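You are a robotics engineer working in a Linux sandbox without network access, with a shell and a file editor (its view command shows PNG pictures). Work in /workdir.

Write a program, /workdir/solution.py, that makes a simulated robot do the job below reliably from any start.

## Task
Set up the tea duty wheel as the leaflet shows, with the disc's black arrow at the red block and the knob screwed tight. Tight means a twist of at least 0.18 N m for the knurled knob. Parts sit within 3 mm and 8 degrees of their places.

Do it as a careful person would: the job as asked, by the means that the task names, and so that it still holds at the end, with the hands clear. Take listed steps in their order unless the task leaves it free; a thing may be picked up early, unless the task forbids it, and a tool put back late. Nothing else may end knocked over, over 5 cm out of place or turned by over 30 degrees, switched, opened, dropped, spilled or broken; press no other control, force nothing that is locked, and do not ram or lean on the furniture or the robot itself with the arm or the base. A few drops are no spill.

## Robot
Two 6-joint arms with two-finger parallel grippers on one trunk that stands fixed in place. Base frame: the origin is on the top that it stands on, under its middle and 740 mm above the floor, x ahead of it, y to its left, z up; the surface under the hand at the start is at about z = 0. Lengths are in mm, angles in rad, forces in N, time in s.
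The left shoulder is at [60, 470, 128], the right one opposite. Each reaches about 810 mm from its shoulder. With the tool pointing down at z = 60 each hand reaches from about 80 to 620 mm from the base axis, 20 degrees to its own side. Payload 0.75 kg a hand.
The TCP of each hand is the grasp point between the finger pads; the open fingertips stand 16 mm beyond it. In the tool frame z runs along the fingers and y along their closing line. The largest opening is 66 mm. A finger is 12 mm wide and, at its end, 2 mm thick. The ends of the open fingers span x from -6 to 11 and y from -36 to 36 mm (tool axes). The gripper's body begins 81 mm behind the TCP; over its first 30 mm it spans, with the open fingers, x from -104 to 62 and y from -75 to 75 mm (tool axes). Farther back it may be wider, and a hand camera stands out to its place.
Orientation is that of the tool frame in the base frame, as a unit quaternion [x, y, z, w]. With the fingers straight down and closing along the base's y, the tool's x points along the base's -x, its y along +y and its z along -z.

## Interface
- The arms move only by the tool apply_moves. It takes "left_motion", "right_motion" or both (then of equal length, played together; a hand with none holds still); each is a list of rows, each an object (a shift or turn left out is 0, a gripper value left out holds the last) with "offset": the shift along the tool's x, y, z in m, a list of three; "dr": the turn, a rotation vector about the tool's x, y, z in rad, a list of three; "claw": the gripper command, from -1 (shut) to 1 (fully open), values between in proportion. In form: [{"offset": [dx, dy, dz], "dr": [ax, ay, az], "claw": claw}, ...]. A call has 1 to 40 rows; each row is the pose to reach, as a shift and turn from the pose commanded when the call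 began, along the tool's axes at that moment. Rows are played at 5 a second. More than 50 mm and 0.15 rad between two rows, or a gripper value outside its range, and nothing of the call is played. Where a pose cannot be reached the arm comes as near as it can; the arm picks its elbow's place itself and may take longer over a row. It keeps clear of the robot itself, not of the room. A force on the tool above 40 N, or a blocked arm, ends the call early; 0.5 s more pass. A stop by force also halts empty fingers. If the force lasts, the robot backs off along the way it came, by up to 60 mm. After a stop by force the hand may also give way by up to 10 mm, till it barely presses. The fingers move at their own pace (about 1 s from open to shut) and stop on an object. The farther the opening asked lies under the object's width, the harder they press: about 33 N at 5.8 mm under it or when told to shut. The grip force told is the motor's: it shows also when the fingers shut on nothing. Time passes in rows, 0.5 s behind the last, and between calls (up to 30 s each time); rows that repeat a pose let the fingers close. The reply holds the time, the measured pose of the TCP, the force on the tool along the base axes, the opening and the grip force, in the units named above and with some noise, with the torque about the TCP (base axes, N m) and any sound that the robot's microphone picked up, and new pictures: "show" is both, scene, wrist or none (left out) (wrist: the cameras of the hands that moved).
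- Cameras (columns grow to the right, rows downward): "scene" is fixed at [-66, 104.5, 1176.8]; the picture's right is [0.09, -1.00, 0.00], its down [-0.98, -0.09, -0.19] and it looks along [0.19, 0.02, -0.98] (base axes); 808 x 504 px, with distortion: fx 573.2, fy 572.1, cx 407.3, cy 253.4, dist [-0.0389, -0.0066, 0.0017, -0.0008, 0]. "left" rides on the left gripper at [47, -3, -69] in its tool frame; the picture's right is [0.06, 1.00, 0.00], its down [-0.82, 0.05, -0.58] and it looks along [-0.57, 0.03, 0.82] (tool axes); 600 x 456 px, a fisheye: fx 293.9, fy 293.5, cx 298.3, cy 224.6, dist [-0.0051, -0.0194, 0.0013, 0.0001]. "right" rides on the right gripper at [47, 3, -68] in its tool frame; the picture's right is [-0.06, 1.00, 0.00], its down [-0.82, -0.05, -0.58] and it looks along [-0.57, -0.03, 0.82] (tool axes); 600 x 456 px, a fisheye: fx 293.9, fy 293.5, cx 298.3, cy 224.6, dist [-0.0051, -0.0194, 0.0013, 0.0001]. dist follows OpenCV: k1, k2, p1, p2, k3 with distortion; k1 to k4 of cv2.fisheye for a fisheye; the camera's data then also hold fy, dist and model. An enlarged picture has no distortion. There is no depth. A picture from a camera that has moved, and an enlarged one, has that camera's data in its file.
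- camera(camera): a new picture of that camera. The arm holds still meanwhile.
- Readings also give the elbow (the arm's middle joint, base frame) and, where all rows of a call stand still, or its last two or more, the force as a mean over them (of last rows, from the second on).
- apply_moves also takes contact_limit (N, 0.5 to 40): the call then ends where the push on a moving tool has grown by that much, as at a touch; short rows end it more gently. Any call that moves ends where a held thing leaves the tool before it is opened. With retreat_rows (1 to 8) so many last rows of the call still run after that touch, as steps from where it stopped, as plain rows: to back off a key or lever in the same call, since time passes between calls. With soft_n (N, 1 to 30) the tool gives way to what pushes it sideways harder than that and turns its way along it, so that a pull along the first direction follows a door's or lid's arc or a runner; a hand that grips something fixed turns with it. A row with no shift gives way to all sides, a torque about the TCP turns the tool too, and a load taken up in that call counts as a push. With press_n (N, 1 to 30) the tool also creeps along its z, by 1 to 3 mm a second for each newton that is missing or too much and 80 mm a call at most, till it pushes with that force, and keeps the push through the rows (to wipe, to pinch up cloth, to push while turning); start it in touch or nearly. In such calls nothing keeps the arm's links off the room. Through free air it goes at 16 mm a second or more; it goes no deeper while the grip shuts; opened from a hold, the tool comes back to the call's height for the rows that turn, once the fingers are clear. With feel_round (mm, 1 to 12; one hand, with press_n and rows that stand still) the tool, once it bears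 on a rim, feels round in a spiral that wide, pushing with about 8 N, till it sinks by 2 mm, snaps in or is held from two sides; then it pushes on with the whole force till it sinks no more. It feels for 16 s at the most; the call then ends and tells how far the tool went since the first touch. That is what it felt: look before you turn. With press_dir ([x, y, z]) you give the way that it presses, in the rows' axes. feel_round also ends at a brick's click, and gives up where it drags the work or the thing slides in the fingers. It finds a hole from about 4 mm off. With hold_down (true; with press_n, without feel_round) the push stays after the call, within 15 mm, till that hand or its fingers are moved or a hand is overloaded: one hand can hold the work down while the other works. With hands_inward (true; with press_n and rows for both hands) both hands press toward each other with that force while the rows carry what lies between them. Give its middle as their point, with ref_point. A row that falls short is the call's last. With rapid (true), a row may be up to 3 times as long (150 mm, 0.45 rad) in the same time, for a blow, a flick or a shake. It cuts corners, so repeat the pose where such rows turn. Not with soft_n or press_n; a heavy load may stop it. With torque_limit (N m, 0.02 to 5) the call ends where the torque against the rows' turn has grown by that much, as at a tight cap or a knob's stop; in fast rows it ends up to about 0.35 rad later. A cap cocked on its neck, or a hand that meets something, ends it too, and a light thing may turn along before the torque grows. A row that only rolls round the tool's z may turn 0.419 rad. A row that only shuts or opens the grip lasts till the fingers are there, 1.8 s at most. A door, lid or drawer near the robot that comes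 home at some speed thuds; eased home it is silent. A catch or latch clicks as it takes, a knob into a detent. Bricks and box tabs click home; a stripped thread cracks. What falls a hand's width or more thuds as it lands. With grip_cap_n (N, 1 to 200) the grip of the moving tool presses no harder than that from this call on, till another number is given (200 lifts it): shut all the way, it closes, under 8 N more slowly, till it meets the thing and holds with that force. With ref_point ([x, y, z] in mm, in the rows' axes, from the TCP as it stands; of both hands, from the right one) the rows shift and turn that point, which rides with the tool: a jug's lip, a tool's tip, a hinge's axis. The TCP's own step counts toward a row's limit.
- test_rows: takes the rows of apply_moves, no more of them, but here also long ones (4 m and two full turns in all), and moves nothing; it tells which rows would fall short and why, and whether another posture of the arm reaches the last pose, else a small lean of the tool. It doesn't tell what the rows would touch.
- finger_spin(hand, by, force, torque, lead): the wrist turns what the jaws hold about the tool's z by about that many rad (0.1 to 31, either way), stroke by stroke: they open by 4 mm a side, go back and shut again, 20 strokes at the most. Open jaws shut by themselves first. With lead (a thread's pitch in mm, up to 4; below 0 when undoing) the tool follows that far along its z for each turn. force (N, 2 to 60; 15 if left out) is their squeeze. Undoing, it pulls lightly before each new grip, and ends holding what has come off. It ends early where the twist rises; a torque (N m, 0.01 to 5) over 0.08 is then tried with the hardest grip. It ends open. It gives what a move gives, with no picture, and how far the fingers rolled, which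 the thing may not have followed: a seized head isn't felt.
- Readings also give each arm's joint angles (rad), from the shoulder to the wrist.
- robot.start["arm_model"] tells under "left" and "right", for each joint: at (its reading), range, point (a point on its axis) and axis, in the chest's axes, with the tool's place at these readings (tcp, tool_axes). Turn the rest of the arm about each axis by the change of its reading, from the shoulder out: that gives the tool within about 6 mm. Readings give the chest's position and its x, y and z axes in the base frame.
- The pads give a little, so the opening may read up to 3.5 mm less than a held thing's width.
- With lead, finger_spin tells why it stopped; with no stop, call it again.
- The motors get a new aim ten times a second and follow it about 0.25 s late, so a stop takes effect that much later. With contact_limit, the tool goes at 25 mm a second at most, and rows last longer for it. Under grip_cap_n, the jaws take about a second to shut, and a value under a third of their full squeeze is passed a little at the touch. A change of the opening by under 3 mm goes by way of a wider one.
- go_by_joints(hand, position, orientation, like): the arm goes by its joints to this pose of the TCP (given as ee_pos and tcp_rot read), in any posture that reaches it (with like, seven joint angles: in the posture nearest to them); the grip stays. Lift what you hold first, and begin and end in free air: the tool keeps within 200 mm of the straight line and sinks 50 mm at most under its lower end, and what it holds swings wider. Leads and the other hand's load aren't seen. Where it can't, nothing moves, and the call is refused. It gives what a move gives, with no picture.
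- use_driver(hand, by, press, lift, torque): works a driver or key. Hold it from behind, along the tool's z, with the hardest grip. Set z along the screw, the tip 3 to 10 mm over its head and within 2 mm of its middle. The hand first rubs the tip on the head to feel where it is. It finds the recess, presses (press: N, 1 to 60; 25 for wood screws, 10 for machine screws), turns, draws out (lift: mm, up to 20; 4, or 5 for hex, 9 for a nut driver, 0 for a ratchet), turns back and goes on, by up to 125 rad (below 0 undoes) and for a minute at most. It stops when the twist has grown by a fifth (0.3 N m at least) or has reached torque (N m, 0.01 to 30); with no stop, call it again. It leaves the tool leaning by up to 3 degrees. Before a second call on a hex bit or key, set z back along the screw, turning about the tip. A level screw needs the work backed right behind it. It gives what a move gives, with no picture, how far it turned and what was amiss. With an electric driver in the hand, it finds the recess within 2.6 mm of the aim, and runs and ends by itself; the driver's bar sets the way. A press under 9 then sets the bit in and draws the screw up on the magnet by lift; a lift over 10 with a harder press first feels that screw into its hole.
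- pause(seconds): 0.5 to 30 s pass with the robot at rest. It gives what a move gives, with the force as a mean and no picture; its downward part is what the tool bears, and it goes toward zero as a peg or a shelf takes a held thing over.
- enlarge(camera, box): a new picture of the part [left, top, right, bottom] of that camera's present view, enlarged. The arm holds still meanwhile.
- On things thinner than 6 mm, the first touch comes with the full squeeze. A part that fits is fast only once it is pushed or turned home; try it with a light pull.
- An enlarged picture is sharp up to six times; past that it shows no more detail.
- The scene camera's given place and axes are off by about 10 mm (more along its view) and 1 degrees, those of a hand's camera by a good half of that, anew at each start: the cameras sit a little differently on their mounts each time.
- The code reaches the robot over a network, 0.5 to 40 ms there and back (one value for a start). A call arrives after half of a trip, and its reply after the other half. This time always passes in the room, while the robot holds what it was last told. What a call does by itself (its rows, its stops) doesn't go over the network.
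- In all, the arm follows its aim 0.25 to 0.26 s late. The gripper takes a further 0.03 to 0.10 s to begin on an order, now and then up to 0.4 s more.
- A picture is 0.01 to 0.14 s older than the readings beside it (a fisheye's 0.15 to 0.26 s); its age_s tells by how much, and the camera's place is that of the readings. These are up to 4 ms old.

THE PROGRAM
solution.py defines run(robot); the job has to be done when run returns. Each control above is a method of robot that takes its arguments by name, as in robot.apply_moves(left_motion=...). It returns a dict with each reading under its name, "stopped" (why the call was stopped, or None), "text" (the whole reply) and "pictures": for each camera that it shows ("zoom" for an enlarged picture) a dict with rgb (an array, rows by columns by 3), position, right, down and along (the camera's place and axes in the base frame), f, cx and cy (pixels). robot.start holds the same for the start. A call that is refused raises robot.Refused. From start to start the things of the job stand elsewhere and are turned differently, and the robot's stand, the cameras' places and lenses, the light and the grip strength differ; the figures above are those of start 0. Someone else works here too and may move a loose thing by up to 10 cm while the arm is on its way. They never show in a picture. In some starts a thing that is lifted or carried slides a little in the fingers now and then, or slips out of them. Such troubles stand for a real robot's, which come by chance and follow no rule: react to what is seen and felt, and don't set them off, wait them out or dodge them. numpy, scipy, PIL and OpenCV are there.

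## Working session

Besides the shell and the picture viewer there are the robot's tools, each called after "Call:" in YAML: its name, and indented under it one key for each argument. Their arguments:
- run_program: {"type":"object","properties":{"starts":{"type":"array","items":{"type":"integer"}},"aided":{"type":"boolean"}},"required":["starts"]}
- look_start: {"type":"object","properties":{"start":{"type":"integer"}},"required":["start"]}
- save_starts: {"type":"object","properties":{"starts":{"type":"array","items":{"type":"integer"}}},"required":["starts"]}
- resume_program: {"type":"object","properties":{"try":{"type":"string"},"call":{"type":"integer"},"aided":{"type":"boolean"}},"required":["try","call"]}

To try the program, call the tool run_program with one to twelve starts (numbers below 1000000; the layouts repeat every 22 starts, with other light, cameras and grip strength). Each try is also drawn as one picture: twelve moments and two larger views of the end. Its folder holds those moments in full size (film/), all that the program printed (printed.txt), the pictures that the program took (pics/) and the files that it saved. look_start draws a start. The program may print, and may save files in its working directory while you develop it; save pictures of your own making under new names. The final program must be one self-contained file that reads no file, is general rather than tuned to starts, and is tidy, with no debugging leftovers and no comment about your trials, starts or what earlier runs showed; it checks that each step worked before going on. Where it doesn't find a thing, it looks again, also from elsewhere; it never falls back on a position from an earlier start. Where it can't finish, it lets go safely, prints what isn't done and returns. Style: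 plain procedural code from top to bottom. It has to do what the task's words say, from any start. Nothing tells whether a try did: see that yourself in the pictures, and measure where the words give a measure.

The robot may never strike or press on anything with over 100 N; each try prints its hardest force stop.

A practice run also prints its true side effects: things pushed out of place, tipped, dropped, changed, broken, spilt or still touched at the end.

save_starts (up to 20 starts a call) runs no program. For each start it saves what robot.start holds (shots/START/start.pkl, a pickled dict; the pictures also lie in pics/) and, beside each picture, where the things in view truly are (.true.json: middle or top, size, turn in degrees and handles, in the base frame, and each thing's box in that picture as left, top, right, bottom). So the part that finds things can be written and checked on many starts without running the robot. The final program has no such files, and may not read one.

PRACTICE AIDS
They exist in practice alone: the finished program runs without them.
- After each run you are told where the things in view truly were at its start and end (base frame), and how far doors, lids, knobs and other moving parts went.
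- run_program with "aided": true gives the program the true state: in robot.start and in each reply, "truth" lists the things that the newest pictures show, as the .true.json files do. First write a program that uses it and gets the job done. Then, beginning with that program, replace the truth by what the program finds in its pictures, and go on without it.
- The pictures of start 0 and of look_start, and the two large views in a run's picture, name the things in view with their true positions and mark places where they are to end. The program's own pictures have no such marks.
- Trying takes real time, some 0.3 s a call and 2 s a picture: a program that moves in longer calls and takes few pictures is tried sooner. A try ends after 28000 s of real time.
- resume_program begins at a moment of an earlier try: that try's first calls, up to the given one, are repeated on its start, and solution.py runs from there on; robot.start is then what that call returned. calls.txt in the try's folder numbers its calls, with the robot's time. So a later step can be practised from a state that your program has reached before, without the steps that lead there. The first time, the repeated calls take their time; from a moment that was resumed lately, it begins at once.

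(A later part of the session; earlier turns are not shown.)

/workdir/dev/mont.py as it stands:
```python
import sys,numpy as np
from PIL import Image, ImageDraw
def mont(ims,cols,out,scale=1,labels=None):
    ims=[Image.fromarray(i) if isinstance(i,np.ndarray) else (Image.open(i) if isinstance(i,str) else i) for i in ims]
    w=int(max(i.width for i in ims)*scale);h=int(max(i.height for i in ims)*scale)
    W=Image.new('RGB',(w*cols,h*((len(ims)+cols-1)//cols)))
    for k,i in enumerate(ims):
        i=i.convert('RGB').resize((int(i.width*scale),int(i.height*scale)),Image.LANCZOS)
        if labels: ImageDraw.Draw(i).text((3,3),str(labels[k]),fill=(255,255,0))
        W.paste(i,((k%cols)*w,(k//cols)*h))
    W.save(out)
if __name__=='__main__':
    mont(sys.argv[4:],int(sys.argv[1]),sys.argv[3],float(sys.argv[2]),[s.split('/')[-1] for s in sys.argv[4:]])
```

```bash
cd /workdir; cat src/d_find.py
```

```text
# ---------------------------------------------------------------- finding the parts

def hue_and_saturation(image):
    rgb = np.exp(image)
    colour = rgb @ np.exp(2j * np.pi / 3 * np.arange(3)).astype(np.complex64)
    return np.angle(colour), abs(colour) / rgb.max(-1)


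def has_colour(hue, saturation, name):
    """Where these values have the colour of the named part."""
    middle, tolerance, least = COLOURS[name]
    return (saturation > least) & (abs(wrap(hue - middle * DEG)) < tolerance * DEG)


def distinct(frames, name, count):
    """The first few of these poses that put the part's body in clearly different places."""
    chosen, bodies = [], []
    for frame in frames:
        body = transform(frame, body_points(name))
        if all(norm(body[:, None] - other, axis=2).min(1).max() > 4 for other in bodies) and len(chosen) < count:
            chosen.append(frame)
            bodies.append(body)
    return chosen


def lettering(views, name, frame):
    """The share of a block's top face that is not in its colour; None if no view shows that face."""
    grid = np.array([[x, y, BLOCK_HEIGHT / 2] for x, y in product(np.linspace(-14, 14, 20), np.linspace(-8, 8, 12))])
    facing = [unit(view.camera[:3, 3] - transform(frame, grid).mean(0)) @ frame[:3, 2] for view in views]
    view = views[np.argmax(facing)]
    pixels = project(view, transform(frame, grid))
    seen = sample(view.free, pixels) > 0
    if max(facing) < 0.08 or seen.mean() < 0.5:
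        return None
    values = sample(view.image, pixels)[seen]
    return np.mean(norm(values - np.median(values, 0), axis=1) > 0.6)


def label_side_out(views, name, frame):
    """A block's outline fits either way up; this is the way with the label on its top face."""
    flipped = frame @ turn(Y * np.pi)
    if frame[2, 2] < flipped[2, 2]:
        frame, flipped = flipped, frame
    top, bottom = lettering(views, name, frame), lettering(views, name, flipped)
    if top is not None:
        return frame if top > 0.1 else flipped
    return flipped if bottom is not None and bottom > 0.1 else frame


def middle_of_colour(views, name, near):
    """The point near a place round which the views show most of a part's colour."""
    points, cover = scatter(near, (20, 20, 20), 8000)[:, :3, 3], 1
    for view in views:
        patch = np.float32(has_colour(*hue_and_saturation(view.image), name))
        cover = cover * sample(cv2.GaussianBlur(patch, (0, 0), 10 * pixels_per_mm(view, near)), project(view, points))
    return points[np.argsort(-cover)[:40]].mean(0)


def first_guesses(views, name, near, up):
    """Poses of a part near a point with this side up or leaning; the likely ones are strewn more densely."""
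    anywhere = np.concatenate([scatter(near, (15, 15, 20), 8000, lean) for lean in (0, 0.5, 1.0)]) @ align(up, Z)
    if name in POCKET_ORDER:
        likely = anywhere.copy()
        likely[:, :3, 3] = middle_of_colour(views, name, near) + (anywhere[:, :3, 3] - near) * [0.3, 0.3, 0.4]
        return np.concatenate([anywhere, likely])
    standing = [shift(np.outer(level - foot_of(name, anywhere), Z)) @ anywhere for level in (0, BOARD_TOP)]
    return np.concatenate([anywhere] + standing)


def hole_depth(views, frames):
    """How much darker than its face the knob's hole looks, at each of these poses."""
    top = ROUND_PARTS["knob"][1] / 2
    steps = [sample(view.image, project(view, transform(frames, np.vstack([circle(7, top, 6), circle(2, top, 6)])))).mean(-1)
             for view in views]
    return np.mean([step[:, :6] - step[:, 6:] for step in steps], (0, 2))


def plausible(views, name, up, frames):
    """How well each pose suits a part that is above the table and shows this side to the views."""
    facing = np.min([(unit(view.camera[:3, 3] - frames[:, :3, 3]) * (frames[:, :3, :3] @ up)).sum(1) for view in views], 0)
    weight = np.clip(facing / 0.3, 0, 1) * (foot_of(name, frames) > -3) * (frames[:, 2, :3] @ up > 0.4)
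    return weight * (np.clip(hole_depth(views, frames), 0.2, 0.8) if name == "knob" else 1)


def fit_part(views, name, near):
    """The best fit of a part that lies near a point, on whichever face."""
    fits = []
    for up in -BLOCK_NORMALS[[1, 2, 4, 3]] if name in POCKET_ORDER else [Z]:
        if name in POCKET_ORDER:
            edges = block_edges(name, up * 1000)[::3]
        else:
            edges = np.vstack([face_edges(name, 20), np.pad(face_points(name, 10), [(0, 0), (0, 6)])])
        frames = hunt(views, edges, first_guesses(views, name, near, up), (2.2, 1.5, 1.0, 0.6),
                      lambda frames: plausible(views, name, up, frames))
        for frame in distinct(frames, name, 3):
            if name in POCKET_ORDER:
                frame = label_side_out(views, name, frame)
            fits.append(fit_pose(views, lambda eye: part_edges(name, eye), frame, (2, 1.4, 1, 0.7)))
        best = max(fits, key=lambda fit: fit.score)
        if best.share > 0.75:
            break
    return best


def looks_right(views, name, fit):
    """Whether a fit is good and has the part's colour."""
    if fit.share < 0.5 or name == "disc":
        return fit.share >= 0.5
    if name in POCKET_ORDER:
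        points = np.vstack([BLOCK_CORNERS * size for size in (0.6, 0.7, 0.8, 0.9)] + [circle(12, 0)])
    else:
        points = face_points(name, 24)
    pixels = [project(view, transform(fit.pose, points)) for view in views]
    values = np.vstack([sample(view.image, spots)[sample(view.free, spots) > 0] for view, spots in zip(views, pixels)])
    shares = {other: has_colour(*hue_and_saturation(values), other).sum() / max(len(values), 1) for other in COLOURS}
    if name in COLOURS:
        return shares[name] > max(0.15, max(shares.values()) / 2)
    return shares["washer"] < 0.5


def recognise(views, name, near):
    """The pose of the part near a point; None if what lies there is something else."""
    fit = fit_part(views, name, near)
    bearing = arrow_bearing(views, fit.pose) if name == "disc" else 0.0
    if bearing is None or not looks_right(views, name, fit) or foot_of(name, fit.pose) < -5:
        return None
    lookalike = {"spacer": "knob", "knob": "spacer"}.get(name)
    if lookalike and fit.share < 0.8 and fit_part(views, lookalike, near).share > fit.share:
        return None
    return fit.pose @ turn(Z * bearing)


def field_turn(views, frame):
    """How far the disc is turned in this frame, short of a sixth of a turn, by the lines between its fields."""
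    points = np.stack([circle(radius, DISC_FACE, 720) for radius in range(26, 56)])
    lines = np.zeros(720)
    for view in views:
        pixels = project(view, transform(frame, points))
        ridges = gaussian_filter1d(sample(view.image, pixels).mean(2), 2.5, axis=1, order=2, mode="wrap")
        lines += np.sqrt(np.quantile(ridges * (sample(view.free, pixels) > 0), 0.25, axis=0).clip(0))
    return (np.argmax(lines.reshape(6, 120).sum(0)) / 2 - 30) * DEG


def arrow_bearing(views, frame):
    """The angle of the disc's arrow in this frame of the disc; None if no field shows its outline."""
    bearings = field_turn(views, frame) + np.arange(6) * 60 * DEG
    edges = np.vstack([edges_between(ARROW_CORNERS[k - 1], ARROW_CORNERS[k], 1.5, ANY_CHANGE)[2:-2] for k in range(3)])
    inward, contrasts = 1.3 * np.cross(Z, edges[:, 3:6]), np.zeros(6)
    for view, field in product(views, range(6)):
        sides = project(view, transform(frame @ turn(Z * bearings[field]), [edges[:, :3] - inward, edges[:, :3] + inward]))
        outer, inner = sample(view.image, sides).mean(2)[:, (sample(view.free, sides) > 0).all(0)]
        if len(inner) > len(edges) / 2:
            contrasts[field] = max(contrasts[field], np.quantile(outer - inner, 0.3))
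    return wrap(bearings[np.argmax(contrasts)]) if contrasts.max() > 0.04 + 2 * np.sort(contrasts)[-2] else None


# Tool position (y toward the arm's side), yaw (toward that side) and pitch in degrees.
SURVEY_VIEWS = [(350, 250, 250, 0, 10), (240, 250, 260, 0, 10), (130, 230, 260, 0, 10), (70, 210, 260, -20, 25),
                (230, 340, 260, -90, 10), (200, 130, 240, -90, 0)]
MAP_POINTS = np.stack(np.meshgrid(np.arange(-200, 560, 2.0), np.arange(-520, 520, 2.0), 13.0, indexing="ij"), -1)[:, :, 0]


def robot_bodies(world):
    """Convex outlines of the robot's post and of the arms' feet."""
    columns = [(np.zeros(3), 48, 40), (np.zeros(3), 30, 230)]
    for arm in world.arms:
        foot = arm.joint_points[0] * [1, 1, 0]
        columns += [(foot, 100, 15), (foot, 65, 200), (foot - X * 110, 60, 100)]
    return [np.vstack([circle(radius, 0), circle(radius, top)]) + middle for middle, radius, top in columns]


def from_above(view):
    """The view laid out on the map of the table, and how steeply it looks down on each cell."""
    pixels = project(view, MAP_POINTS)
    steepness = unit(view.camera[:3, 3] - MAP_POINTS)[..., 2] - 0.6
    return sample(view.image, pixels), np.float32(np.maximum(steepness, 0) * (sample(view.free, pixels) > 0))


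def peaks_of(evidence, least, count):
    """The places on the map where the evidence is strongest, well apart."""
    evidence, places = evidence.copy(), []
    while len(places) < count and evidence.max() > least:
        places.append(MAP_POINTS[np.unravel_index(np.argmax(evidence), evidence.shape)] + Z * 7)
        evidence[distance_to(places[-1]) < 40] = 0
    return places


def board_outline(teal):
    """The corners of the board, counter-clockwise."""
    teal = cv2.morphologyEx(teal, cv2.MORPH_OPEN, np.ones((9, 9)))
    borders = [border for border in cv2.findContours(teal, cv2.RETR_EXTERNAL, cv2.CHAIN_APPROX_NONE)[0]
               if cv2.contourArea(border) > 4000]
    if not borders:
        raise Setback("the work board is not to be seen")
    cells = np.vstack(borders)[:, 0]
    corners = cv2.boxPoints(cv2.minAreaRect(np.float32(MAP_POINTS[cells[:, 1], cells[:, 0], :2])))
    return cv2.convexHull(corners)[:, 0]


def distance_to(point):
    return norm(MAP_POINTS[..., :2] - point[:2], axis=2)


def blurred(image, millimetres):
    return cv2.GaussianBlur(np.float32(image), (0, 0), millimetres / 2)


def steps_outward(layer, inner, outer):
    """Per cell and direction, how the colour changes from an inner circle round the cell to an outer one."""
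    def at(offset):
        return cv2.warpAffine(layer, np.c_[np.eye(2), offset[1::-1] / 2], layer.shape[1::-1], borderMode=cv2.BORDER_REPLICATE)
    return np.array([at(outer * direction) - at(inner * direction) for direction in circle(1, 0, 10)])


def signs_of_parts(layer, on_base):
    """Per part, how much each cell of a view from above looks like it: by colour, as a grey ring, or as a dark hole."""
    layer = blurred(layer, 1.2)
    hue, saturation = hue_and_saturation(layer)
    wood = on_base & (abs(hue - 0.3) < 0.5) & (saturation < WOOD_SATURATION)
    signs = {}
    for name in COLOURS:
        patch, size = has_colour(hue, saturation, name) & ~wood, 7 if name == "washer" else 15
        signs[name] = np.maximum(blurred(patch, size) - 1.6 * blurred(patch, 3.5 * size), 0)
    hole = steps_outward(layer.mean(2), 0, 8).min(0).clip(0, 1)
    outward = steps_outward(layer, 10.5, 22)
    ring = np.sort(np.maximum(outward.mean(3), 0) + norm(chroma(outward), axis=3), 0)[1].clip(0, 0.5) * 2
    signs["knob"] = hole * np.clip(1 - 4 * sum(signs.values()), 0.1, 1)
    signs["spacer"] = ring * np.clip(2 - 8 * blurred(saturation, 7), 0, 1) * (1 - blurred(hole, 2))
    for name in ("knob", "spacer"):
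        signs[name] = blurred(cv2.dilate(signs[name], np.ones((5, 5))), 3)
    return signs


def map_table(world, views):
    """Note the board's outline, its free room, and where the loose parts seem to be. All views vote, as some glare."""
    layers, weights = map(np.array, zip(*map(from_above, views)))
    mosaic, seen = np.take_along_axis(layers, weights.argmax(0)[None, ..., None], 0)[0], weights.any(0)
    teal = np.uint8((norm(chroma(blurred(mosaic, 2)) - BOARD_CHROMA, axis=2) < 0.14) & seen)
    world.board = board_outline(teal)
    world.free_board = 2 * cv2.distanceTransform(cv2.medianBlur(teal, 5), cv2.DIST_L2, 5)
    usable = seen & (MAP_POINTS[..., 0] < world.board[:, 0].max() - 5)
    usable &= np.minimum(*(distance_to(arm.joint_points[0]) for arm in world.arms)) < 620
    for name in world.placed:
        usable &= distance_to((world.base @ seat(name))[:3, 3]) > (34 if name in POCKET_ORDER else 0)
    on_base = distance_to(world.base[:3, 3]) < BASE_RADIUS + 15
    signs = [signs_of_parts(layer, on_base) for layer in layers]
    weights = np.array([cv2.erode(weight, np.ones((5, 5))) for weight in weights]) ** 2
    weights *= usable / np.maximum(weights.sum(0), 0.01)
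    rim = edges_round(DISC_RADIUS, DISC_FACE, 40, ANY_CHANGE)
    disc = hunt(views, rim, scatter(np.array([180, 0, 22]), [300, 440, 20], 60000), (5, 3, 2))[0][:3, 3]
    places, claimed = {"disc": [disc]}, on_base | (distance_to(disc) < DISC_RADIUS + 5)
    for name in POCKET_ORDER + ["washer", "knob", "spacer"]:
        evidence = sum(weight * sign[name] for weight, sign in zip(weights, signs))
        places[name] = peaks_of(evidence * np.where(claimed & (name in RINGS), 0.25, 1), 0.03, 4)
        for place in places[name][:1]:
            claimed |= distance_to(place) < (30 if name in POCKET_ORDER else 16)
    world.places = {name: [] if name in world.placed else spots for name, spots in places.items()}


def survey(world):
    """Look over the whole table with both hands."""
    views = []
    for arm in sorted(world.arms, key=lambda arm: arm is not world.active):
        bring_into_play(arm)
        set_opening(arm, WIDEST_OPENING)
        for x, y, z, yaw, pitch in SURVEY_VIEWS:
            path = route(arm, hand_down([x, y * arm.sign, z], yaw * arm.sign * DEG, pitch * DEG))
            if path and follow(arm, path):
                views.append(without(take_view(arm), robot_bodies(world)))
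    map_table(world, views)


def look_poses(arm, point):
    """Poses that point the fingers at a place from some way off: handy ones first, but not the same each time."""
    outward = unit((point - arm.joint_points[0]) * [1, 1, 0])
    sideways, options = np.cross(Z, outward), []
    for lean, yaw in product((0, 15, -15, 30, -30, 42), np.arange(-180, 180, 30)):
        tool = shift(point) @ turn(sideways * lean * DEG) @ hand_down(Z * 78, yaw * DEG)
        if in_range(arm, tool, 0.55) and clearance(arm.world, transform(tool, hand_points(WIDEST_OPENING)), 15) > 12:
            effort = abs(lean) / 10 + abs(joints_for(arm, tool)[5] - arm.joints[5])
            options.append((effort + arm.world.random.random(), len(options), tool))
    return [tool for _, _, tool in sorted(options)]


def look_at(arm, name, point):
    """Yields two enlarged views of a place, from different sides."""
    views = []
    for _ in range(2):
        travel(arm, [tool for tool in look_poses(arm, point)
                     if all(norm((tool @ arm.mount - view.camera)[:3, 3]) > 70 for view in views)])
        views.append(take_closeup(arm, point, 85 if name == "disc" else 52))
        yield views[-1]


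def locate(world, name):
    """Go and look at a part with the nearer arm; returns that arm and the part's pose."""
    for fresh in (False, True):
        if fresh:
            survey(world)
        while world.places[name]:
            place = world.places[name][0]
            arm = world.taker.get(name) or min(world.arms, key=lambda arm: norm(place - arm.joint_points[0]))
            bring_into_play(arm)
            set_opening(arm, WIDEST_OPENING)
            world.places[name] = world.places[name][1:]
            world.taker.pop(name, None)
            frame = recognise(list(look_at(arm, name, place)), name, place)
            if frame is not None:
                world.places[name] = [frame[:3, 3]]
                return arm, frame
            if not fresh:
                break
    raise Setback("it is not to be found")
```

```bash
cd /workdir; cat src/e_plan.py src/f_handle.py
```

```text
# ---------------------------------------------------------------- planning a grasp

def depth_on_board(world, points):
    """How far inside the board's outline these points lie."""
    sides = unit(np.roll(world.board, -1, 0) - world.board)
    return ((points[..., None, :2] - world.board) * sides[:, ::-1] * [-1, 1]).sum(-1).min(-1)


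def clearance(world, points, margin, loose=()):
    """The least height of the points over table, board, wheel and the named loose parts, all widened by the margin."""
    middle = world.base[:3, 3]
    columns = [(middle, BASE_RADIUS, BASE_TOP), (middle, HOLE_RADIUS, BASE_TOP + POST_HEIGHT)]
    spots = {name: world.places[name][0] for name in loose if world.places[name]}
    spots.update({name: (middle + Z * (BASE_TOP - middle[2])) + world.base[:3, :3] @ seat(name)[:3, 3] for name in world.placed})
    for name, spot in spots.items():
        radius, height = ROUND_PARTS.get(name, (20, BLOCK_HEIGHT))
        columns += [(spot, radius, spot[2] + height / 2)] + [(spot, DISC_RADIUS, spot[2] + DISC_FACE)] * (name == "disc")
    surface = BOARD_TOP * (depth_on_board(world, points) > -margin)
    for spot, radius, top in columns:
        surface = np.maximum(surface, top * (norm(points[..., :2] - spot[:2], axis=-1) < radius + margin))
    at_leaflet = (points[..., 0] > world.board[:, 0].max() - margin) & (points[..., 1] > LEAFLET_SIDE)
    return (points[..., 2] - np.maximum(surface, LEAFLET_TOP * at_leaflet)).min(-1)


def holds_for(name):
    """The ways to hold a part: its pose in the tool frame, its width there, and whether it can go in like that."""
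    holds = []
    if name in POCKET_ORDER:
        for flat, spin, pitch in product((True, False), (0, 180), range(-180, 180, 9)):
            grip = turn(X * 90 * DEG * (not flat)) @ hand_down([0, 0, 0], spin * DEG, pitch * DEG) @ shift(Z * 0.5 - FINGER_TIP)
            final = flat and abs(pitch) < 30
            holds.append(SimpleNamespace(pose=inv(grip), width=30 if flat else BLOCK_HEIGHT, final=final, cost=final * abs(pitch) / 12))
        for spin, pitch in product((90, 270), range(-30, 31, 10)):
            grip = hand_down([0, 0, 0], spin * DEG, pitch * DEG) @ shift(Z * 3 - FINGER_TIP)
            holds.append(SimpleNamespace(pose=inv(grip), width=52, final=False, cost=6))
        return holds
    radius, height = ROUND_PARTS[name]
    lowest = {"disc": DISC_FACE + 2.5, "knob": 3.5 - height / 2}.get(name, 2.3 - height / 2)
    for spin, pitch in product(range(0, 360, 15), range(-20, 21, 10) if name == "disc" else range(-50, 51, 10)):
        tip = FINGER_TIP * [name != "knob" or pitch != 0, 1, 1]
        grip = hand_down(Z * (lowest + 5 * abs(np.sin(pitch * DEG))), spin * DEG, pitch * DEG) @ shift(-tip)
        holds.append(SimpleNamespace(pose=inv(grip), width=2 * radius, final=abs(pitch) <= (0 if name == "knob" else 20),
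                                     cost=abs(pitch) / 8))
    return holds


def grasps_for(arm, name, frame):
    """The grasps that keep the hand off everything fixed, the best first. A block rights itself in askew fingers."""
    world, grasps = arm.world, []
    misjudged = min((foot_of(name, frame) - level for level in (0, BOARD_TOP, BASE_TOP - POCKET_DEPTH, BASE_TOP)), key=abs)
    others = [other for other in world.places if other != name]
    for hold, askew in product(holds_for(name), (0, 12, -12, 24, -24) if name in POCKET_ORDER else (0,)):
        tool = frame @ inv(hold.pose) @ shift(FINGER_TIP) @ turn(X * askew * DEG) @ shift(-FINGER_TIP)
        opening = min(hold.width + 13 + abs(askew) / 4, WIDEST_OPENING)
        points = transform(tool, hand_points(opening)) - Z * np.clip(misjudged, -5, 5)
        if tool[2, 2] < -0.55 and clearance(world, points, -3) > 0.5:
            crowding = 3 * (clearance(world, points, 5) < 0.5) + sum(clearance(world, points, gap, others) < 0 for gap in (0, 5, 10))
            cost = hold.cost + abs(askew) / 6 + crowding + np.arccos(min(-tool[2, 2], 1)) * 2
            grasps.append(SimpleNamespace(tool=tool, hold=hold, opening=opening, cost=cost, barred=False))
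    grasps = [grasp for grasp in grasps if in_range(arm, grasp.tool)]
    for grasp in grasps:
        grasp.cost += abs(joints_for(arm, grasp.tool)[5]) / 8
    return sorted(grasps, key=lambda grasp: grasp.cost)


def backed_off(tool, distance=APPROACH):
    return tool @ shift(-Z * distance)


def seat_poses(arm, name, hold):
    """The tool poses that put a part held like this in its place; a ring may go on at any turn."""
    place = arm.world.base @ seat(name)
    tools = [place @ turn(Z * spin * DEG) @ inv(hold) for spin in (range(0, 360, 30) if name in RINGS else (0,))]
    return sorted(tools, key=lambda tool: abs(wrap(heading(tool) - np.pi + 60 * DEG * arm.sign)))


def reachable_seat(arm, name, hold, least_elbow=0.68):
    """The first of those poses that this arm can come down to from above; else None."""
    for tool in seat_poses(arm, name, hold):
        above = shift(Z * (entry_depth(name) + 15)) @ tool
        if in_range(arm, above, least_elbow) and route(arm, above, tool):
            return tool
    return None


def entry_depth(name):
    """How far a part goes down from where it enters its pocket or meets the post."""
    if name in POCKET_ORDER:
        return POCKET_DEPTH
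    return POST_HEIGHT - seat(name)[2, 3] + ROUND_PARTS[name][1] / 2


def free_spots(world, arms, name):
    """Clear places on the board that these arms reach well, the best first."""
    room = (DISC_RADIUS if name == "disc" else 30) + 12
    spots = MAP_POINTS[::5, ::5].reshape(-1, 3) * [1, 1, 0] + Z * BOARD_TOP
    cramped = np.maximum(room - world.free_board[::5, ::5].ravel(), 0)
    cost = sum(((norm(spots - arm.joint_points[0] * [1, 1, 0], axis=1) - 380) / 100) ** 2 for arm in arms)
    cost += cramped + np.maximum(250 - spots[:, 0], 0) / 30 + norm(spots - world.base[:3, 3], axis=1) / 200
    cost += 100 * (norm((spots - world.base[:3, 3])[:, :2], axis=1) < BASE_RADIUS + room)
    chosen = []
    for spot in spots[np.argsort(cost)[:300]]:
        if len(chosen) < 3 and all(norm(spot - other) > 50 for other in chosen):
            chosen.append(spot)
    return chosen


def resting_pose(arm, name, hold, up, spots):
    """A tool pose that stands the held part on one of the spots with this side up, or nearly so; else None."""
    world, options = arm.world, []
    level = align(up, Z) @ inv(hold)
    lean = np.arccos(np.clip(-level[2, 2], -1, 1))
    ease = min(max(lean - 25 * DEG, 0), 20 * DEG) if name in POCKET_ORDER else 0
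    level = turn(unit(np.cross(level[:3, 2], -Z)) * ease) @ level
    level = shift(-Z * foot_of(name, level @ hold)) @ level
    others = [other for other in world.places if other != name]
    for (rank, spot), spin in product(enumerate(spots), range(0, 360, 30)):
        tool = shift(spot) @ turn(Z * spin * DEG) @ level
        if (tool[2, 2] < -0.55 and clearance(world, transform(tool, hand_points(WIDEST_OPENING)), 5, others) > 0.5
                and in_range(arm, tool)):
            joints = joints_for(arm, tool)
            options.append((rank + abs(joints[5]) / 3 + abs(joints[3]) + abs(joints[2] - 1.3) / 2, len(options), tool))
    return next((tool for _, _, tool in sorted(options)[:8] if route(arm, shift(Z * 40) @ tool, tool)), None)


def open_to(arm, grasp):
    """Whether the arm can get to a grasp with some room to spare; notes the path there, or that there is none."""
    to_robot = min(((part - grasp.tool[:3, 3]) * [1, 1, 0] for part in (arm.joint_points[0], np.zeros(3))), key=norm)
    nearer = shift(3 * unit(to_robot) - Z) @ grasp.tool
    grasp.path = route(arm, backed_off(nearer), nearer)
    grasp.barred = grasp.path is None
    return not grasp.barred


def plan_move(arm, name, frame):
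    """A grasp, and where to set the part down for a new grasp (None if it goes straight in)."""
    world = arm.world
    grasps = grasps_for(arm, name, frame)
    for grasp in [grasp for grasp in grasps if grasp.hold.final][:40]:
        if reachable_seat(arm, name, grasp.hold.pose) is not None and open_to(arm, grasp):
            return grasp, None
    plain = [hold.pose for hold in holds_for(name) if hold.final and hold.cost == 0]
    hand_over = all(reachable_seat(arm, name, hold) is None for hold in plain)
    spots = free_spots(world, world.arms if hand_over else [arm], name)
    for up in -BLOCK_NORMALS[[1, 3, 5, 2, 4, 0]] if name in POCKET_ORDER else [Z]:
        for grasp in grasps:
            if not grasp.barred and resting_pose(arm, name, grasp.hold.pose, up, spots) is not None and open_to(arm, grasp):
                world.taker[name] = other_arm(arm) if hand_over else arm
                return grasp, SimpleNamespace(up=up, spots=spots)
    world.taker[name] = other_arm(arm)
    raise Setback(f"the {arm.side} hand cannot get at it")


# ---------------------------------------------------------------- handling the parts

def closeup_of(arm, name, frame):
    return take_closeup(arm, frame[:3, 3], 85 if name == "disc" else 45)


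def refit(view, name, frame, spread):
    """Fit a part to one view, from a pose that is nearly right."""
    return fit_pose([view], lambda eye: part_edges(name, eye), frame, (3, 2, 1.4, 1, 0.7), spread)


def pick_up(arm, name, frame, grasp):
    """Take a last look from just above the part, then grip and lift it."""
    if not follow(arm, grasp.path):
        raise Setback("the hand does not get there")
    set_opening(arm, grasp.opening)
    view = closeup_of(arm, name, frame)
    fit = refit(view, name, frame, (0.01, 0.01, 0.01, 3, 3, 3))
    eye = view.camera[:3, 3]
    ray = fit.pose[:3, 3] - eye
    correction = eye + ray * (frame[2, 3] - eye[2]) / ray[2] - frame[:3, 3]
    if not looks_right([view], name, fit) or norm(correction) > 6:
        raise Setback("it is no longer where it was")
    tool = shift(correction) @ grasp.tool
    glide(arm, backed_off(tool, 22))
    for _ in range(2):
        glide(arm, tool, touching=True)
        if abs(difference(tool, tool_pose(arm))[5]) < 1:
            break
    if difference(tool, tool_pose(arm))[5] < -3:
        raise Setback("the fingers came down on something")
    reached = tool_pose(arm)
    set_opening(arm, 0)
    if not grasp.hold.width * 0.6 < arm.opening < grasp.hold.width + 2:
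        raise Setback("the fingers did not get hold of it")
    off_aim = difference(tool, reached)[3:] * [1, 0, 1]
    arm.holding = SimpleNamespace(name=name, pose=shift(-off_aim) @ grasp.hold.pose, opening=arm.opening)
    glide(arm, backed_off(reached, 30) if reached[2, 2] > -0.9 else shift(Z * 30) @ reached)


def measure_hold(arm):
    """Find how the part sits in the fingers now."""
    held = arm.holding
    view = closeup_of(arm, held.name, tool_pose(arm) @ held.pose)
    if arm.opening < held.opening - 5:
        raise Setback("it has slipped out of the fingers")
    expected = view.tool @ held.pose
    spread = np.r_[0.02 + 0.2 * abs(held.pose[1, :3]), 3, 3, 3]
    fit = refit(view, held.name, expected, spread)
    if fit.share < 0.85:
        slides = np.array([[0, pitch * DEG, 0, x, 0, z] for pitch, x, z in
                           product(range(-24, 25, 4), range(-10, 11, 2), range(-4, 11, 2))])
        frames = view.tool @ shift(FINGER_TIP) @ nudge(slides) @ shift(-FINGER_TIP) @ held.pose
        edges = part_edges(held.name, (inv(expected) @ view.camera)[:3, 3])[::2]
        frames = hunt([view], edges, frames, (1.2,))
        fit = max([fit] + [refit(view, held.name, frame, spread) for frame in frames[:8]],
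                  key=lambda fit: fit.score - 2 * norm(difference(expected, fit.pose) * [30, 30, 30, 1, 1, 1]))
    if fit.share < 0.4:
        raise Setback("it cannot be made out in the fingers")
    held.pose = inv(view.tool) @ fit.pose @ turn(Z * (field_turn([view], fit.pose) if held.name == "disc" else 0))


def without_post(view, world, radius=4, foot=0, top=POST_HEIGHT):
    return without(view, [transform(world.base, np.vstack([circle(radius, foot), circle(radius, top)]))])


def fit_base(arm, placed):
    """The base's pose as seen from where the hand is, with these parts on it."""
    world = arm.world
    view = take_view(arm)
    if arm.holding:
        view = without(view, [transform(view.tool @ arm.holding.pose, body_points(arm.holding.name))])
    level = shift([*world.base[:2, 3], BASE_TOP]) @ turn(Z * heading(world.base))
    fit = fit_pose([without_post(view, world)], lambda eye: base_edges(eye, placed), level, (4, 2.5, 1.5, 1.2),
                   (0.002, 0.002, 0.1, 20, 20, 0.5))
    if fit.share < 0.55:
        fit = hunt_base(view, level[:3, 3], [110, 110, 5], heading(level), placed)
    if fit.share < 0.55 or fit.count < 25:
        raise Setback("the wheel base cannot be made out")
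    return fit.pose


def hover(arm, tool):
    """Go near the tool pose, to where the hand camera sees the wheel past the held part."""
    inward = unit((arm.joint_points[0] - tool[:3, 3]) * [1, 1, 0])
    steps = [inward * nearer - tool[:3, 0] * [1, 1, 0] * back for nearer in (0, 30, 60) for back in (42, 20)]
    goals = [lifted_clear(arm, shift(step + Z * 42) @ tool) for step in steps]
    travel(arm, [goal for goal in goals if in_range(arm, goal, 0.5)] + goals)


def height_over(arm, tool):
    return tool_pose(arm)[2, 3] - tool[2, 3]


def seated_pose(arm):
    tool = reachable_seat(arm, arm.holding.name, arm.holding.pose, 0.45)
    if tool is None:
        arm.world.taker[arm.holding.name] = other_arm(arm)
        raise Setback("it cannot be brought to its place as it is held")
    return tool


def bring_over_seat(arm):
    """Find the base and bring the held part over its pocket or the post; returns the pose it is to have."""
    world, name = arm.world, arm.holding.name
    hover(arm, seated_pose(arm))
    measure_hold(arm)
    if name != "disc":
        world.base = fit_base(arm, world.placed)
    tool = seated_pose(arm)
    above = shift(Z * (entry_depth(name) + 14)) @ tool
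    if norm((above - tool_pose(arm))[:2, 3]) > 90:
        travel(arm, [lifted_clear(arm, above)])
    else:
        glide(arm, shift(Z * max(0, height_over(arm, above))) @ above)
    glide(arm, above)
    return tool @ arm.holding.pose


def release(arm):
    """Open the fingers a little and draw them back."""
    set_opening(arm, min(arm.opening + 12, WIDEST_OPENING))
    arm.world.places[arm.holding.name] = [(tool_pose(arm) @ arm.holding.pose)[:3, 3]]
    arm.holding = None
    glide(arm, backed_off(tool_pose(arm), APPROACH))


def enter(arm, place, depth):
    """Lower the held part until it has entered; where it catches, lift it and try again, then a little aside."""
    for miss in [np.zeros(3)] * 2 + list(circle(1.5, 0, 5)) + list(circle(3, 0, 8)):
        measure_hold(arm)
        tool = shift(miss) @ place @ inv(arm.holding.pose)
        for height in (8, 3):
            glide(arm, shift(Z * (depth + height)) @ tool)
        for push in (6, 9):
            glide(arm, shift(Z * (depth - push)) @ tool, touching=True)
            if height_over(arm, tool) < depth - 3.5:
                return tool
        glide(arm, shift(Z * (depth + 14)) @ tool)
    raise Setback("it does not go in")


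def put_in_place(arm):
    """Lower the held part into its pocket or over the post, and let go of it there."""
    name = arm.holding.name
    tool = enter(arm, bring_over_seat(arm), entry_depth(name))
    if name == "knob":
        roll(arm, WRIST_SWING - wrist_angle(arm), 0.2, torque_limit=0.15)
    else:
        for push in (0.5, 3, 6):
            if height_over(arm, tool) > 1:
                glide(arm, shift(-Z * push) @ tool, touching=True)
        if height_over(arm, tool) > 3:
            raise Setback("it sticks on the way down")
    release(arm)


def set_down(arm, up, spots):
    """Stand the held part on the board."""
    tool = resting_pose(arm, arm.holding.name, arm.holding.pose, up, spots)
    if tool is None:
        raise Setback("there is no place to set it down")
    travel(arm, [shift(Z * 40) @ tool])
    glide(arm, shift(Z * 8) @ tool)
    glide(arm, shift(-Z * 2) @ tool, touching=True)
    release(arm)


def inspect(arm, name):
    """How far a part on the wheel is from its seat, as rotation vector and shift; None if it is not seen there."""
    world, views, bases = arm.world, [], []
    for view in look_at(arm, name, (world.base @ seat(name))[:3, 3]):
        views.append(view)
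        bases.append(fit_base(arm, list({*world.placed, name})))
    world.base = bases[0] @ nudge(difference(*bases) / 2)
    if name == "disc":
        views = [without_post(view, world, 13, seat("washer")[2, 3] - 4, POST_HEIGHT + 13) for view in views]
    elif name != "knob":
        views = [without_post(view, world) for view in views]
    views = [SimpleNamespace(**{**vars(view), "camera": inv(world.base) @ view.camera}) for view in views]
    fits = [fit_pose(views, lambda eye: seated_edges(name, eye), shift(Z * height) @ seat(name), (3, 2, 1.4, 1, 0.7))
            for height in (0, 4, 8)]
    fit = max(fits, key=lambda fit: fit.score)
    error = difference(seat(name), fit.pose)
    bearing = arrow_bearing(views, fit.pose) if name == "disc" else 0.0
    if bearing is None or not looks_right(views, name, fit):
        return None
    error[2] = 0 if name in RINGS else wrap(error[2] + bearing)
    return error


def fetch(world, name):
    """Find a part and put it in its place, or set it down where it can be taken better."""
    arm, frame = locate(world, name)
    if name == "knob" and near_seat(world, name) and tilt(frame) < 10 * DEG:
        return
    if name == "disc":
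        travel(arm, look_poses(arm, world.base[:3, 3] + Z * 20))
        world.base = fit_base(arm, world.placed)
    grasp, rest = plan_move(arm, name, frame)
    pick_up(arm, name, frame, grasp)
    if rest:
        measure_hold(arm)
        set_down(arm, rest.up, rest.spots)
    else:
        put_in_place(arm)


def near_seat(world, name):
    """Whether the part was last seen or let go at its place on the wheel."""
    return any(norm((place - (world.base @ seat(name))[:3, 3])[:2]) < 7 for place in world.places[name][:1])
```

```bash
cd /workdir; cat dev/hook.py; echo ------; cat dev/x_knob.py; echo -----; cat dev/x_tq2.py; echo ----; cat dev/rp.py; cat dev/ed.py
```

```text
# ================================================================ DEV HOOK (not in final program)
import pickle as _pk, time as _t, traceback as _tb, copy as _cp, os as _os
_LOG=[];_N=[0];_W=[None];_F=[None]
def dbg(*a):
    s=f'[{_N[0]}] '+' '.join(np.array2string(x,precision=2,suppress_small=True,max_line_width=200) if isinstance(x,np.ndarray) else (f'{x:.2f}' if isinstance(x,(float,np.floating)) else str(x)) for x in a)
    if _F[0]: _F[0].write(s+'\n');_F[0].flush()
def _slim(r):
    r=dict(r)
    if 'pictures' in r: r['pictures']={k:{a:b for a,b in p.items() if a!='rgb'} for k,p in r['pictures'].items()}
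    return r
class _Rec:
    def __init__(s,r): s._r=r;s.start=r.start;s.Refused=r.Refused
    def __getattr__(s,n):
        def f(**k):
            r=getattr(s._r,n)(**k);_N[0]+=1;_LOG.append((n,k,_slim(r)))
            if r.get('stopped'):dbg('STOPPED',n,r['stopped'])
            return r
        return f
def _d6(d):return np.r_[d[:3]/DEG,d[3:]]
def _wrapf(name,after):
    g=globals();f=g[name]
    def w(*a,**k):
        t=_t.process_time();r=f(*a,**k)
        try:after(r,_t.process_time()-t,*a,**k)
        except Exception as e:dbg('hookerr',name,repr(e))
        return r
    g[name]=w
def _state(world):
    w={k:v for k,v in vars(world).items() if k not in('arms','active','taker')}
    return _cp.deepcopy(dict(n=_N[0],w=w,active=world.active.side,arms=[{k:v for k,v in vars(a).items() if k not in('robot','world')} for a in world.arms]))
def _restore(robot,st):
    world=SimpleNamespace(**{**dict(tight=False,drag=0.0,random=np.random.default_rng(0)),**st['w']},taker={})
    world.arms=[SimpleNamespace(**{**dict(cast=np.zeros(3,np.float32),wrist_sense=-a['sign'],shut=False),**a},robot=robot,world=world) for a in st['arms']]
    world.active=[a for a in world.arms if a.side==st['active']][0];return world
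_ST={}
def _ck(tag,world):_ST[tag]=_state(world);dbg('CHECKPOINT',tag)
_wrapf('hunt_base',lambda r,t,*a,**k:dbg('hunt_base',r.share,r.count,r.pose[:3,3],heading(r.pose)/DEG,t))
_wrapf('solve_calibration',lambda r,t,arms,s:dbg('cal',r,arms[0].world.base[:3,3],t))
_wrapf('calibrate',lambda r,t,w:_ck('cal',w))
_wrapf('survey',lambda r,t,w:(dbg('survey',t,{k:[tuple(int(x) for x in p[:2]) for p in v] for k,v in w.places.items()}),'survey' in _ST or _ck('survey',w)))
_wrapf('fit_part',lambda r,t,v,name,near,*a:dbg('fit_part',name,r.share,r.count,r.pose[:3,3],'near',near,'tilt',tilt(r.pose)/DEG,t))
_wrapf('refit',lambda r,t,v,name,fr,*a:dbg('  refit',name,r.share,r.count,_d6(difference(fr,r.pose))))
_wrapf('plan_move',lambda r,t,arm,name,fr:dbg('plan',arm.side,name,'cost',r[0].cost,'w',r[0].hold.width,'holdtilt',180-tilt(r[0].hold.pose)/DEG,'tooltilt',180-tilt(r[0].tool)/DEG,'rest',r[1] and r[1].spots[0],t))
_wrapf('glide',lambda r,t,arm,goal,touching=False,**k:touching and dbg('  touch',_d6(difference(goal,tool_pose(arm)))))
_wrapf('pick_up',lambda r,t,arm,*a:dbg('picked',arm.opening))
_wrapf('fit_base',lambda r,t,arm,*a:dbg('  base',r[:3,3],heading(r)/DEG,tilt(r)/DEG,_FP[0]))
_FP=[0]
_wrapf('fit_pose',lambda r,t,*a:_FP.__setitem__(0,f'share {r.share:.2f} {r.count}'))
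_wrapf('release',lambda r,t,arm:dbg('released'))
_wrapf('persist',lambda r,t,w,step,name,n:(dbg('INSTALLED',name,r,t),_ck(name,w)))
_wrapf('inspect',lambda r,t,arm,name:dbg('inspect',name,None if r is None else _d6(r),_FP[0]))
_wrapf('roll',lambda r,t,arm,a,s,**k:dbg('  roll',a,r,'q',arm.joints[5],tool_pose(arm)[:3,3],arm.opening,'twist',arm.twist,[_LOG[-1][2].get(arm.side+k) for k in('_gripper_force','_wrist_torque','_ft_force')],[l for l in _LOG[-1][2]['text'].split(chr(10)) if 'sound' in l or 'heard' in l]))
_wrapf('fetch',lambda r,t,w,name:_ck(name+'_put',w))
_wrapf('screw_down',lambda r,t,arm,h:dbg('SCREWED',r))
_print=print
def print(*a):dbg('PRINT',*a);_print(*a)
_run=run
def run(robot,body=None):
    _F[0]=open('dbg.txt','w');t=_t.time();start=_slim(robot.start)
    try:(body or globals().get('BODY') or _run)(_Rec(robot))
    except Exception:
        dbg(_tb.format_exc());_print(_tb.format_exc()[-900:])
    _pk.dump(dict(start=start,log=_LOG,st=_ST),open('log.pkl','wb'))
    _print('calls',_N[0],'wall',round(_t.time()-t),'cpu',round(_t.process_time()))
def resumed(robot,run_name,tag):
    import glob
    st=_pk.load(open(glob.glob(f'/workdir/runs/{run_name}*')[0]+'/log.pkl','rb'))['st'][tag]
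    world=_restore(robot,st);_ST['start']=st=dict(st,n=0);return world
------
def BODY(robot):
    import glob
    for d in glob.glob('/workdir/runs/021_*'):
        D=_pk.load(open(d+'/log.pkl','rb'))
        if 'knob_put' in D['st'] and abs(D['log'][D['st']['knob_put']['n']-1][2]['time']-robot.start['time'])<.2:break
    dbg(d)
    world=resumed(robot,d.split('/')[-1],'knob_put')
    dbg(persist(world,advance,'knob',14))
-----
def BODY(robot):
    world=resumed(robot,'021_start98','knob_put');arm=world.active
    take_readings(arm,robot.start);arm.aim=arm.joints.copy();arm.holding=None
    def truth():
        r=robot.camera(camera=arm.side);T={t['name'].split()[-1]:t for t in r.get('truth',[])}
        return {k:T[k]['yaw'] for k in ('base','knob','washer','disc') if k in T},T['base']['centre'][:2]
    dbg(truth())
    def steps(n,ref=0,size=.1):
        for k in range(n):
            rows=[{'dr':[0,0,size*min(j,3)/3]} for j in range(1,5)]
            r=robot.apply_moves(right_motion=rows,**({'ref_point':[ref,0,0]} if ref else {}));take_readings(arm,r)
            arm.aim=inverse(arm,forward(arm,arm.aim)@shift(X*ref)@turn(Z*size)@shift(-X*ref))
            dbg('   q %.2f'%arm.joints[5],'tw',arm.twist,'open',arm.opening,tool_pose(arm)[:3,3],truth())
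    def regrip(x):
        tool=on_post(arm,'knob',0,-2)@shift(-X*x)
        set_opening(arm,38);lose_aim(arm);rise(arm,30)
        world.base=fit_base(arm,world.placed+['knob'])
        tool=on_post(arm,'knob',0,-2)@shift(-X*x)
        glide(arm,backed_off(tool,20));glide(arm,backed_off(tool,5));grip_on_post(arm,'knob',tool)
        glide(arm, shift(-Z * 4) @ tool_pose(arm), touching=True)
        dbg('regrip',x,arm.opening)
    steps(5)
    for x in (0,3,3):
        regrip(x);steps(7,x)
    regrip(0)
    r=robot.finger_spin(hand='right',by=3,force=60,torque=0.4,lead=1.25);take_readings(arm,r);dbg(r['text'][-400:]);dbg(truth())
    lose_aim(arm);set_opening(arm,38);rise(arm,40)
----
"""Replay of a recorded run with a mock robot."""
import sys,os,time,pickle,glob,json,numpy as np,cv2
from PIL import Image
sys.path.insert(0,'/workdir/dev')
from mont import mont
SRC=os.environ.get('SRC')
exec(open(SRC).read() if SRC else ''.join(open(f).read() for f in sorted(glob.glob('/workdir/src/*.py')))+open('/workdir/dev/hook.py').read())
_F[0]=sys.stdout
class Run:
    Refused=RuntimeError
    def __init__(s,name):
        s.dir=glob.glob(f'/workdir/runs/{name}*')[0];D=pickle.load(open(s.dir+'/log.pkl','rb'));s.log=[None]+D['log'];s.st=D['st'];s.start=D['start'];s.n=0
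        F=sorted([f for f in glob.glob(s.dir+'/pics/*.png') if not os.path.basename(f).startswith('000_')],key=lambda f:int(os.path.basename(f).split('_')[0]))
        P=[n for n in range(1,len(s.log)) if s.log[n][2].get('pictures')];s.file=dict(zip(P[::-1],F[::-1]));s.pics=P
        for k,p in s.start.get('pictures',{}).items():p['rgb']=np.zeros((456,600,3),np.uint8)
    def reply(s,n):
        r=dict(s.log[n][2])
        if r.get('pictures'):
            r['pictures']={k:dict(p,rgb=np.array(Image.open(s.file[n]).convert('RGB'))) for k,p in r['pictures'].items()}
        return r
    def world(s,tag):
        s.n=_N[0]=s.st[tag]['n'];return _restore(s,_cp.deepcopy(s.st[tag]))
    def side(s,n):
        k=s.log[n][1];return k.get('camera') or k.get('hand') or ('left' if 'left_motion' in k else 'right')
    def view(s,w,n):
        arm=[a for a in w.arms if a.side==s.side(n)][0]
        m=n
        while arm.side+'_gripper_width' not in s.log[m][2]:m-=1
        take_readings(arm,s.log[m][2]);return make_view(arm,list(s.reply(n)['pictures'].values())[0])
    def __getattr__(s,name):
        def f(**k):
            s.n+=1;_N[0]=s.n
            assert s.log[s.n][0]==name,(s.n,name,s.log[s.n][0])
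            return s.reply(s.n)
        return f
def rgb(view,mask=True):
    im=np.clip(np.exp(view.image)-8,0,255)
    if mask:im=np.where(view.free[...,None]>0,im,im*.6+[0,0,90])
    return np.ascontiguousarray(im.astype(np.uint8))
def show(fit,k=0,s=1):
    f=fit.found[k];im=cv2.resize(rgb(f.view),None,fx=s,fy=s,interpolation=cv2.INTER_CUBIC);o=sum(len(g.weight) for g in fit.found[:k])
    for p,m,v in zip(project(f.view,transform(fit.pose,f.points)),fit.matched[o:],f.visible):
        if v:cv2.circle(im,tuple(int(x) for x in (p+.5)*s),2,(0,255,0) if m else (255,0,255),-1)
    return im
np.set_printoptions(precision=2,suppress=True,linewidth=200)
def sub(f,a,b,cnt=1):
    f='/workdir/'+f;s=open(f).read();assert a in s,(f,a);open(f,'w').write(s.replace(a,b,cnt))
def between(f,start,end,new):
    f='/workdir/'+f;s=open(f).read();i=s.index(start);j=s.index(end,i) if end else len(s);open(f,'w').write(s[:i]+new+s[j:])
A,B,C,D,E,F,G=['src/'+x+'.py' for x in 'a_head b_motion c_view d_find e_plan f_handle g_main'.split()]
```

```bash
cd /workdir; ls runs | tail -12; cut -c1-200 runs/026*/dbg.txt | head -90
```

```text
021_start92
021_start94
021_start95
021_start96
021_start97
021_start98
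021_start99
022_start95
023_start95
024_start100
025_start98
026_start98
[1] ({'base': -90.0, 'knob': -28.0, 'washer': -20.0, 'disc': -91.0}, [215.0, 19.0])
[3]    q -1.93 tw 0.17 open 23.90 [217.58  21.26  82.58] ({'base': -90.0, 'knob': -31.0, 'washer': -20.0, 'disc': -91.0}, [215.0, 19.0])
[5]    q -1.83 tw 0.23 open 23.90 [217.67  21.25  82.65] ({'base': -90.0, 'knob': -35.0, 'washer': -21.0, 'disc': -91.0}, [215.0, 19.0])
[7]    q -1.74 tw 0.30 open 24.10 [218.08  21.15  82.67] ({'base': -90.0, 'knob': -38.0, 'washer': -21.0, 'disc': -91.0}, [215.0, 19.0])
[9]    q -1.63 tw 0.20 open 24.50 [218.98  20.94  82.86] ({'base': -90.0, 'knob': -39.0, 'washer': -21.0, 'disc': -91.0}, [215.0, 19.0])
[11]    q -1.51 tw -0.01 open 24.30 [220.16  19.95  82.86] ({'base': -90.0, 'knob': -40.0, 'washer': -22.0, 'disc': -92.0}, [215.0, 20.0])
[15]   base [217.42  20.86  25.74] 179.62 0.09 share 0.91 132
[18]   touch [-0.19 -0.03 -0.08  0.01 -0.41  0.01]
[20]   touch [-0.   -0.   -0.    0.01 -0.09 -4.  ]
[20] regrip 0 24.80
[22]    q -1.91 tw -0.03 open 24.30 [217.88  21.17  81.9 ] ({'base': -90.0, 'knob': -40.0, 'washer': -22.0, 'disc': -92.0}, [215.0, 20.0])
[24]    q -1.82 tw 0.13 open 23.90 [218.29  21.16  81.7 ] ({'base': -90.0, 'knob': -40.0, 'washer': -22.0, 'disc': -92.0}, [215.0, 20.0])
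[26]    q -1.73 tw 0.23 open 23.90 [218.29  21.17  81.4 ] ({'base': -90.0, 'knob': -40.0, 'washer': -22.0, 'disc': -92.0}, [215.0, 20.0])
[28]    q -1.63 tw 0.23 open 24.30 [219.09  20.96  81.19] ({'base': -90.0, 'knob': -41.0, 'washer': -22.0, 'disc': -92.0}, [215.0, 20.0])
[30]    q -1.52 tw 0.10 open 24.50 [220.18  20.35  81.08] ({'base': -90.0, 'knob': -41.0, 'washer': -22.0, 'disc': -92.0}, [215.0, 20.0])
[32]    q -1.43 tw 0.20 open 23.90 [221.27  19.65  81.06] ({'base': -90.0, 'knob': -41.0, 'washer': -22.0, 'disc': -92.0}, [215.0, 20.0])
[34]    q -1.32 tw 0.15 open 23.40 [222.04  18.34  81.23] ({'base': -90.0, 'knob': -41.0, 'washer': -22.0, 'disc': -92.0}, [215.0, 20.0])
[38]   base [217.14  21.22  25.83] 179.70 0.14 share 0.93 129
[41]   touch [-0.32 -0.16 -0.01 -1.11 -0.03  3.5 ]
[43]   touch [ 0.12 -0.1   0.36  0.24 -0.16 -2.43]
[43] regrip 3 24.80
[45]    q -1.90 tw 0.05 open 24.50 [213.99  21.46  77.01] ({'base': -90.0, 'knob': -41.0, 'washer': -22.0, 'disc': -92.0}, [215.0, 20.0])
[47]    q -1.81 tw 0.04 open 24.10 [214.4   21.65  76.5 ] ({'base': -90.0, 'knob': -41.0, 'washer': -22.0, 'disc': -92.0}, [215.0, 20.0])
[49]    q -1.72 tw 0.16 open 24.10 [215.3   21.65  76.39] ({'base': -90.0, 'knob': -42.0, 'washer': -23.0, 'disc': -92.0}, [215.0, 20.0])
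[51]    q -1.62 tw 0.19 open 24.10 [215.5   21.84  76.28] ({'base': -90.0, 'knob': -47.0, 'washer': -23.0, 'disc': -93.0}, [215.0, 20.0])
[53]    q -1.53 tw 0.30 open 24.10 [215.51  22.04  76.09] ({'base': -90.0, 'knob': -50.0, 'washer': -24.0, 'disc': -93.0}, [215.0, 20.0])
[55]    q -1.43 tw 0.21 open 24.70 [215.32  22.65  75.79] ({'base': -90.0, 'knob': -50.0, 'washer': -24.0, 'disc': -93.0}, [215.0, 20.0])
[57]    q -1.32 tw 0.18 open 24.80 [215.12  22.95  75.4 ] ({'base': -90.0, 'knob': -50.0, 'washer': -24.0, 'disc': -93.0}, [215.0, 20.0])
[61]   base [217.17  21.02  25.54] 179.69 0.12 share 0.91 120
[64]   touch [ 0.02 -0.02  0.08 -0.53 -0.15 -1.1 ]
[66]   touch [ 0.    0.   -0.    0.01 -0.02 -4.  ]
[66] regrip 3 24.80
[68]    q -1.92 tw 0.15 open 25.00 [213.9   21.23  82.78] ({'base': -90.0, 'knob': -50.0, 'washer': -24.0, 'disc': -93.0}, [215.0, 20.0])
[70]    q -1.81 tw 0.10 open 24.80 [213.21  21.63  82.69] ({'base': -90.0, 'knob': -50.0, 'washer': -24.0, 'disc': -93.0}, [215.0, 20.0])
[72]    q -1.69 tw 0.01 open 24.50 [212.21  22.14  82.99] ({'base': -90.0, 'knob': -50.0, 'washer': -24.0, 'disc': -93.0}, [215.0, 20.0])
[74]    q -1.62 tw 0.12 open 23.90 [211.92  22.53  83.  ] ({'base': -90.0, 'knob': -50.0, 'washer': -24.0, 'disc': -93.0}, [215.0, 20.0])
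[76]    q -1.53 tw 0.34 open 24.10 [211.23  23.03  83.  ] ({'base': -90.0, 'knob': -50.0, 'washer': -24.0, 'disc': -93.0}, [215.0, 20.0])
[78]    q -1.42 tw 0.23 open 24.50 [210.31  22.85  83.1 ] ({'base': -91.0, 'knob': -51.0, 'washer': -25.0, 'disc': -94.0}, [215.0, 18.0])
[80]    q -1.33 tw 0.24 open 24.80 [209.83  23.86  83.04] ({'base': -91.0, 'knob': -51.0, 'washer': -25.0, 'disc': -94.0}, [215.0, 18.0])
[84]   base [217.1   19.2   25.77] 178.52 0.14 share 0.92 135
[87]   touch [-0.63 -0.3   0.15 -0.54  1.16  4.31]
[89]   touch [ 0.13 -0.1  -0.34  0.01 -0.08 -3.72]
[89] regrip 0 24.80
[90] 
right_ft_force: [1.8, 3.3, 0.3]
right_mean force: [0.63, 4.02, -0.34]
right_wrist_torque: [-0.15, 0.13, -0.04]
right_gripper_width: 38.9
right_gripper_force: 0.0
right_joint angles: [1.286, 0.616, 0.0, 1.161, -0.045, 1.405, 1.002]
right_elbow: [122.0, -257.0, 339.1]
chest position: [-0.0, -0.1, 127.9]
chest axes: [[1.0, 0.0, 0.0], [0.0, 1.0, 0.0], [0.0, 0.0, 1.0]]
fingers rolled: 3.002
strokes: 2
[91] ({'base': -92.0, 'knob': -55.0, 'washer': -26.0, 'disc': -95.0}, [216.0, 21.0])
```

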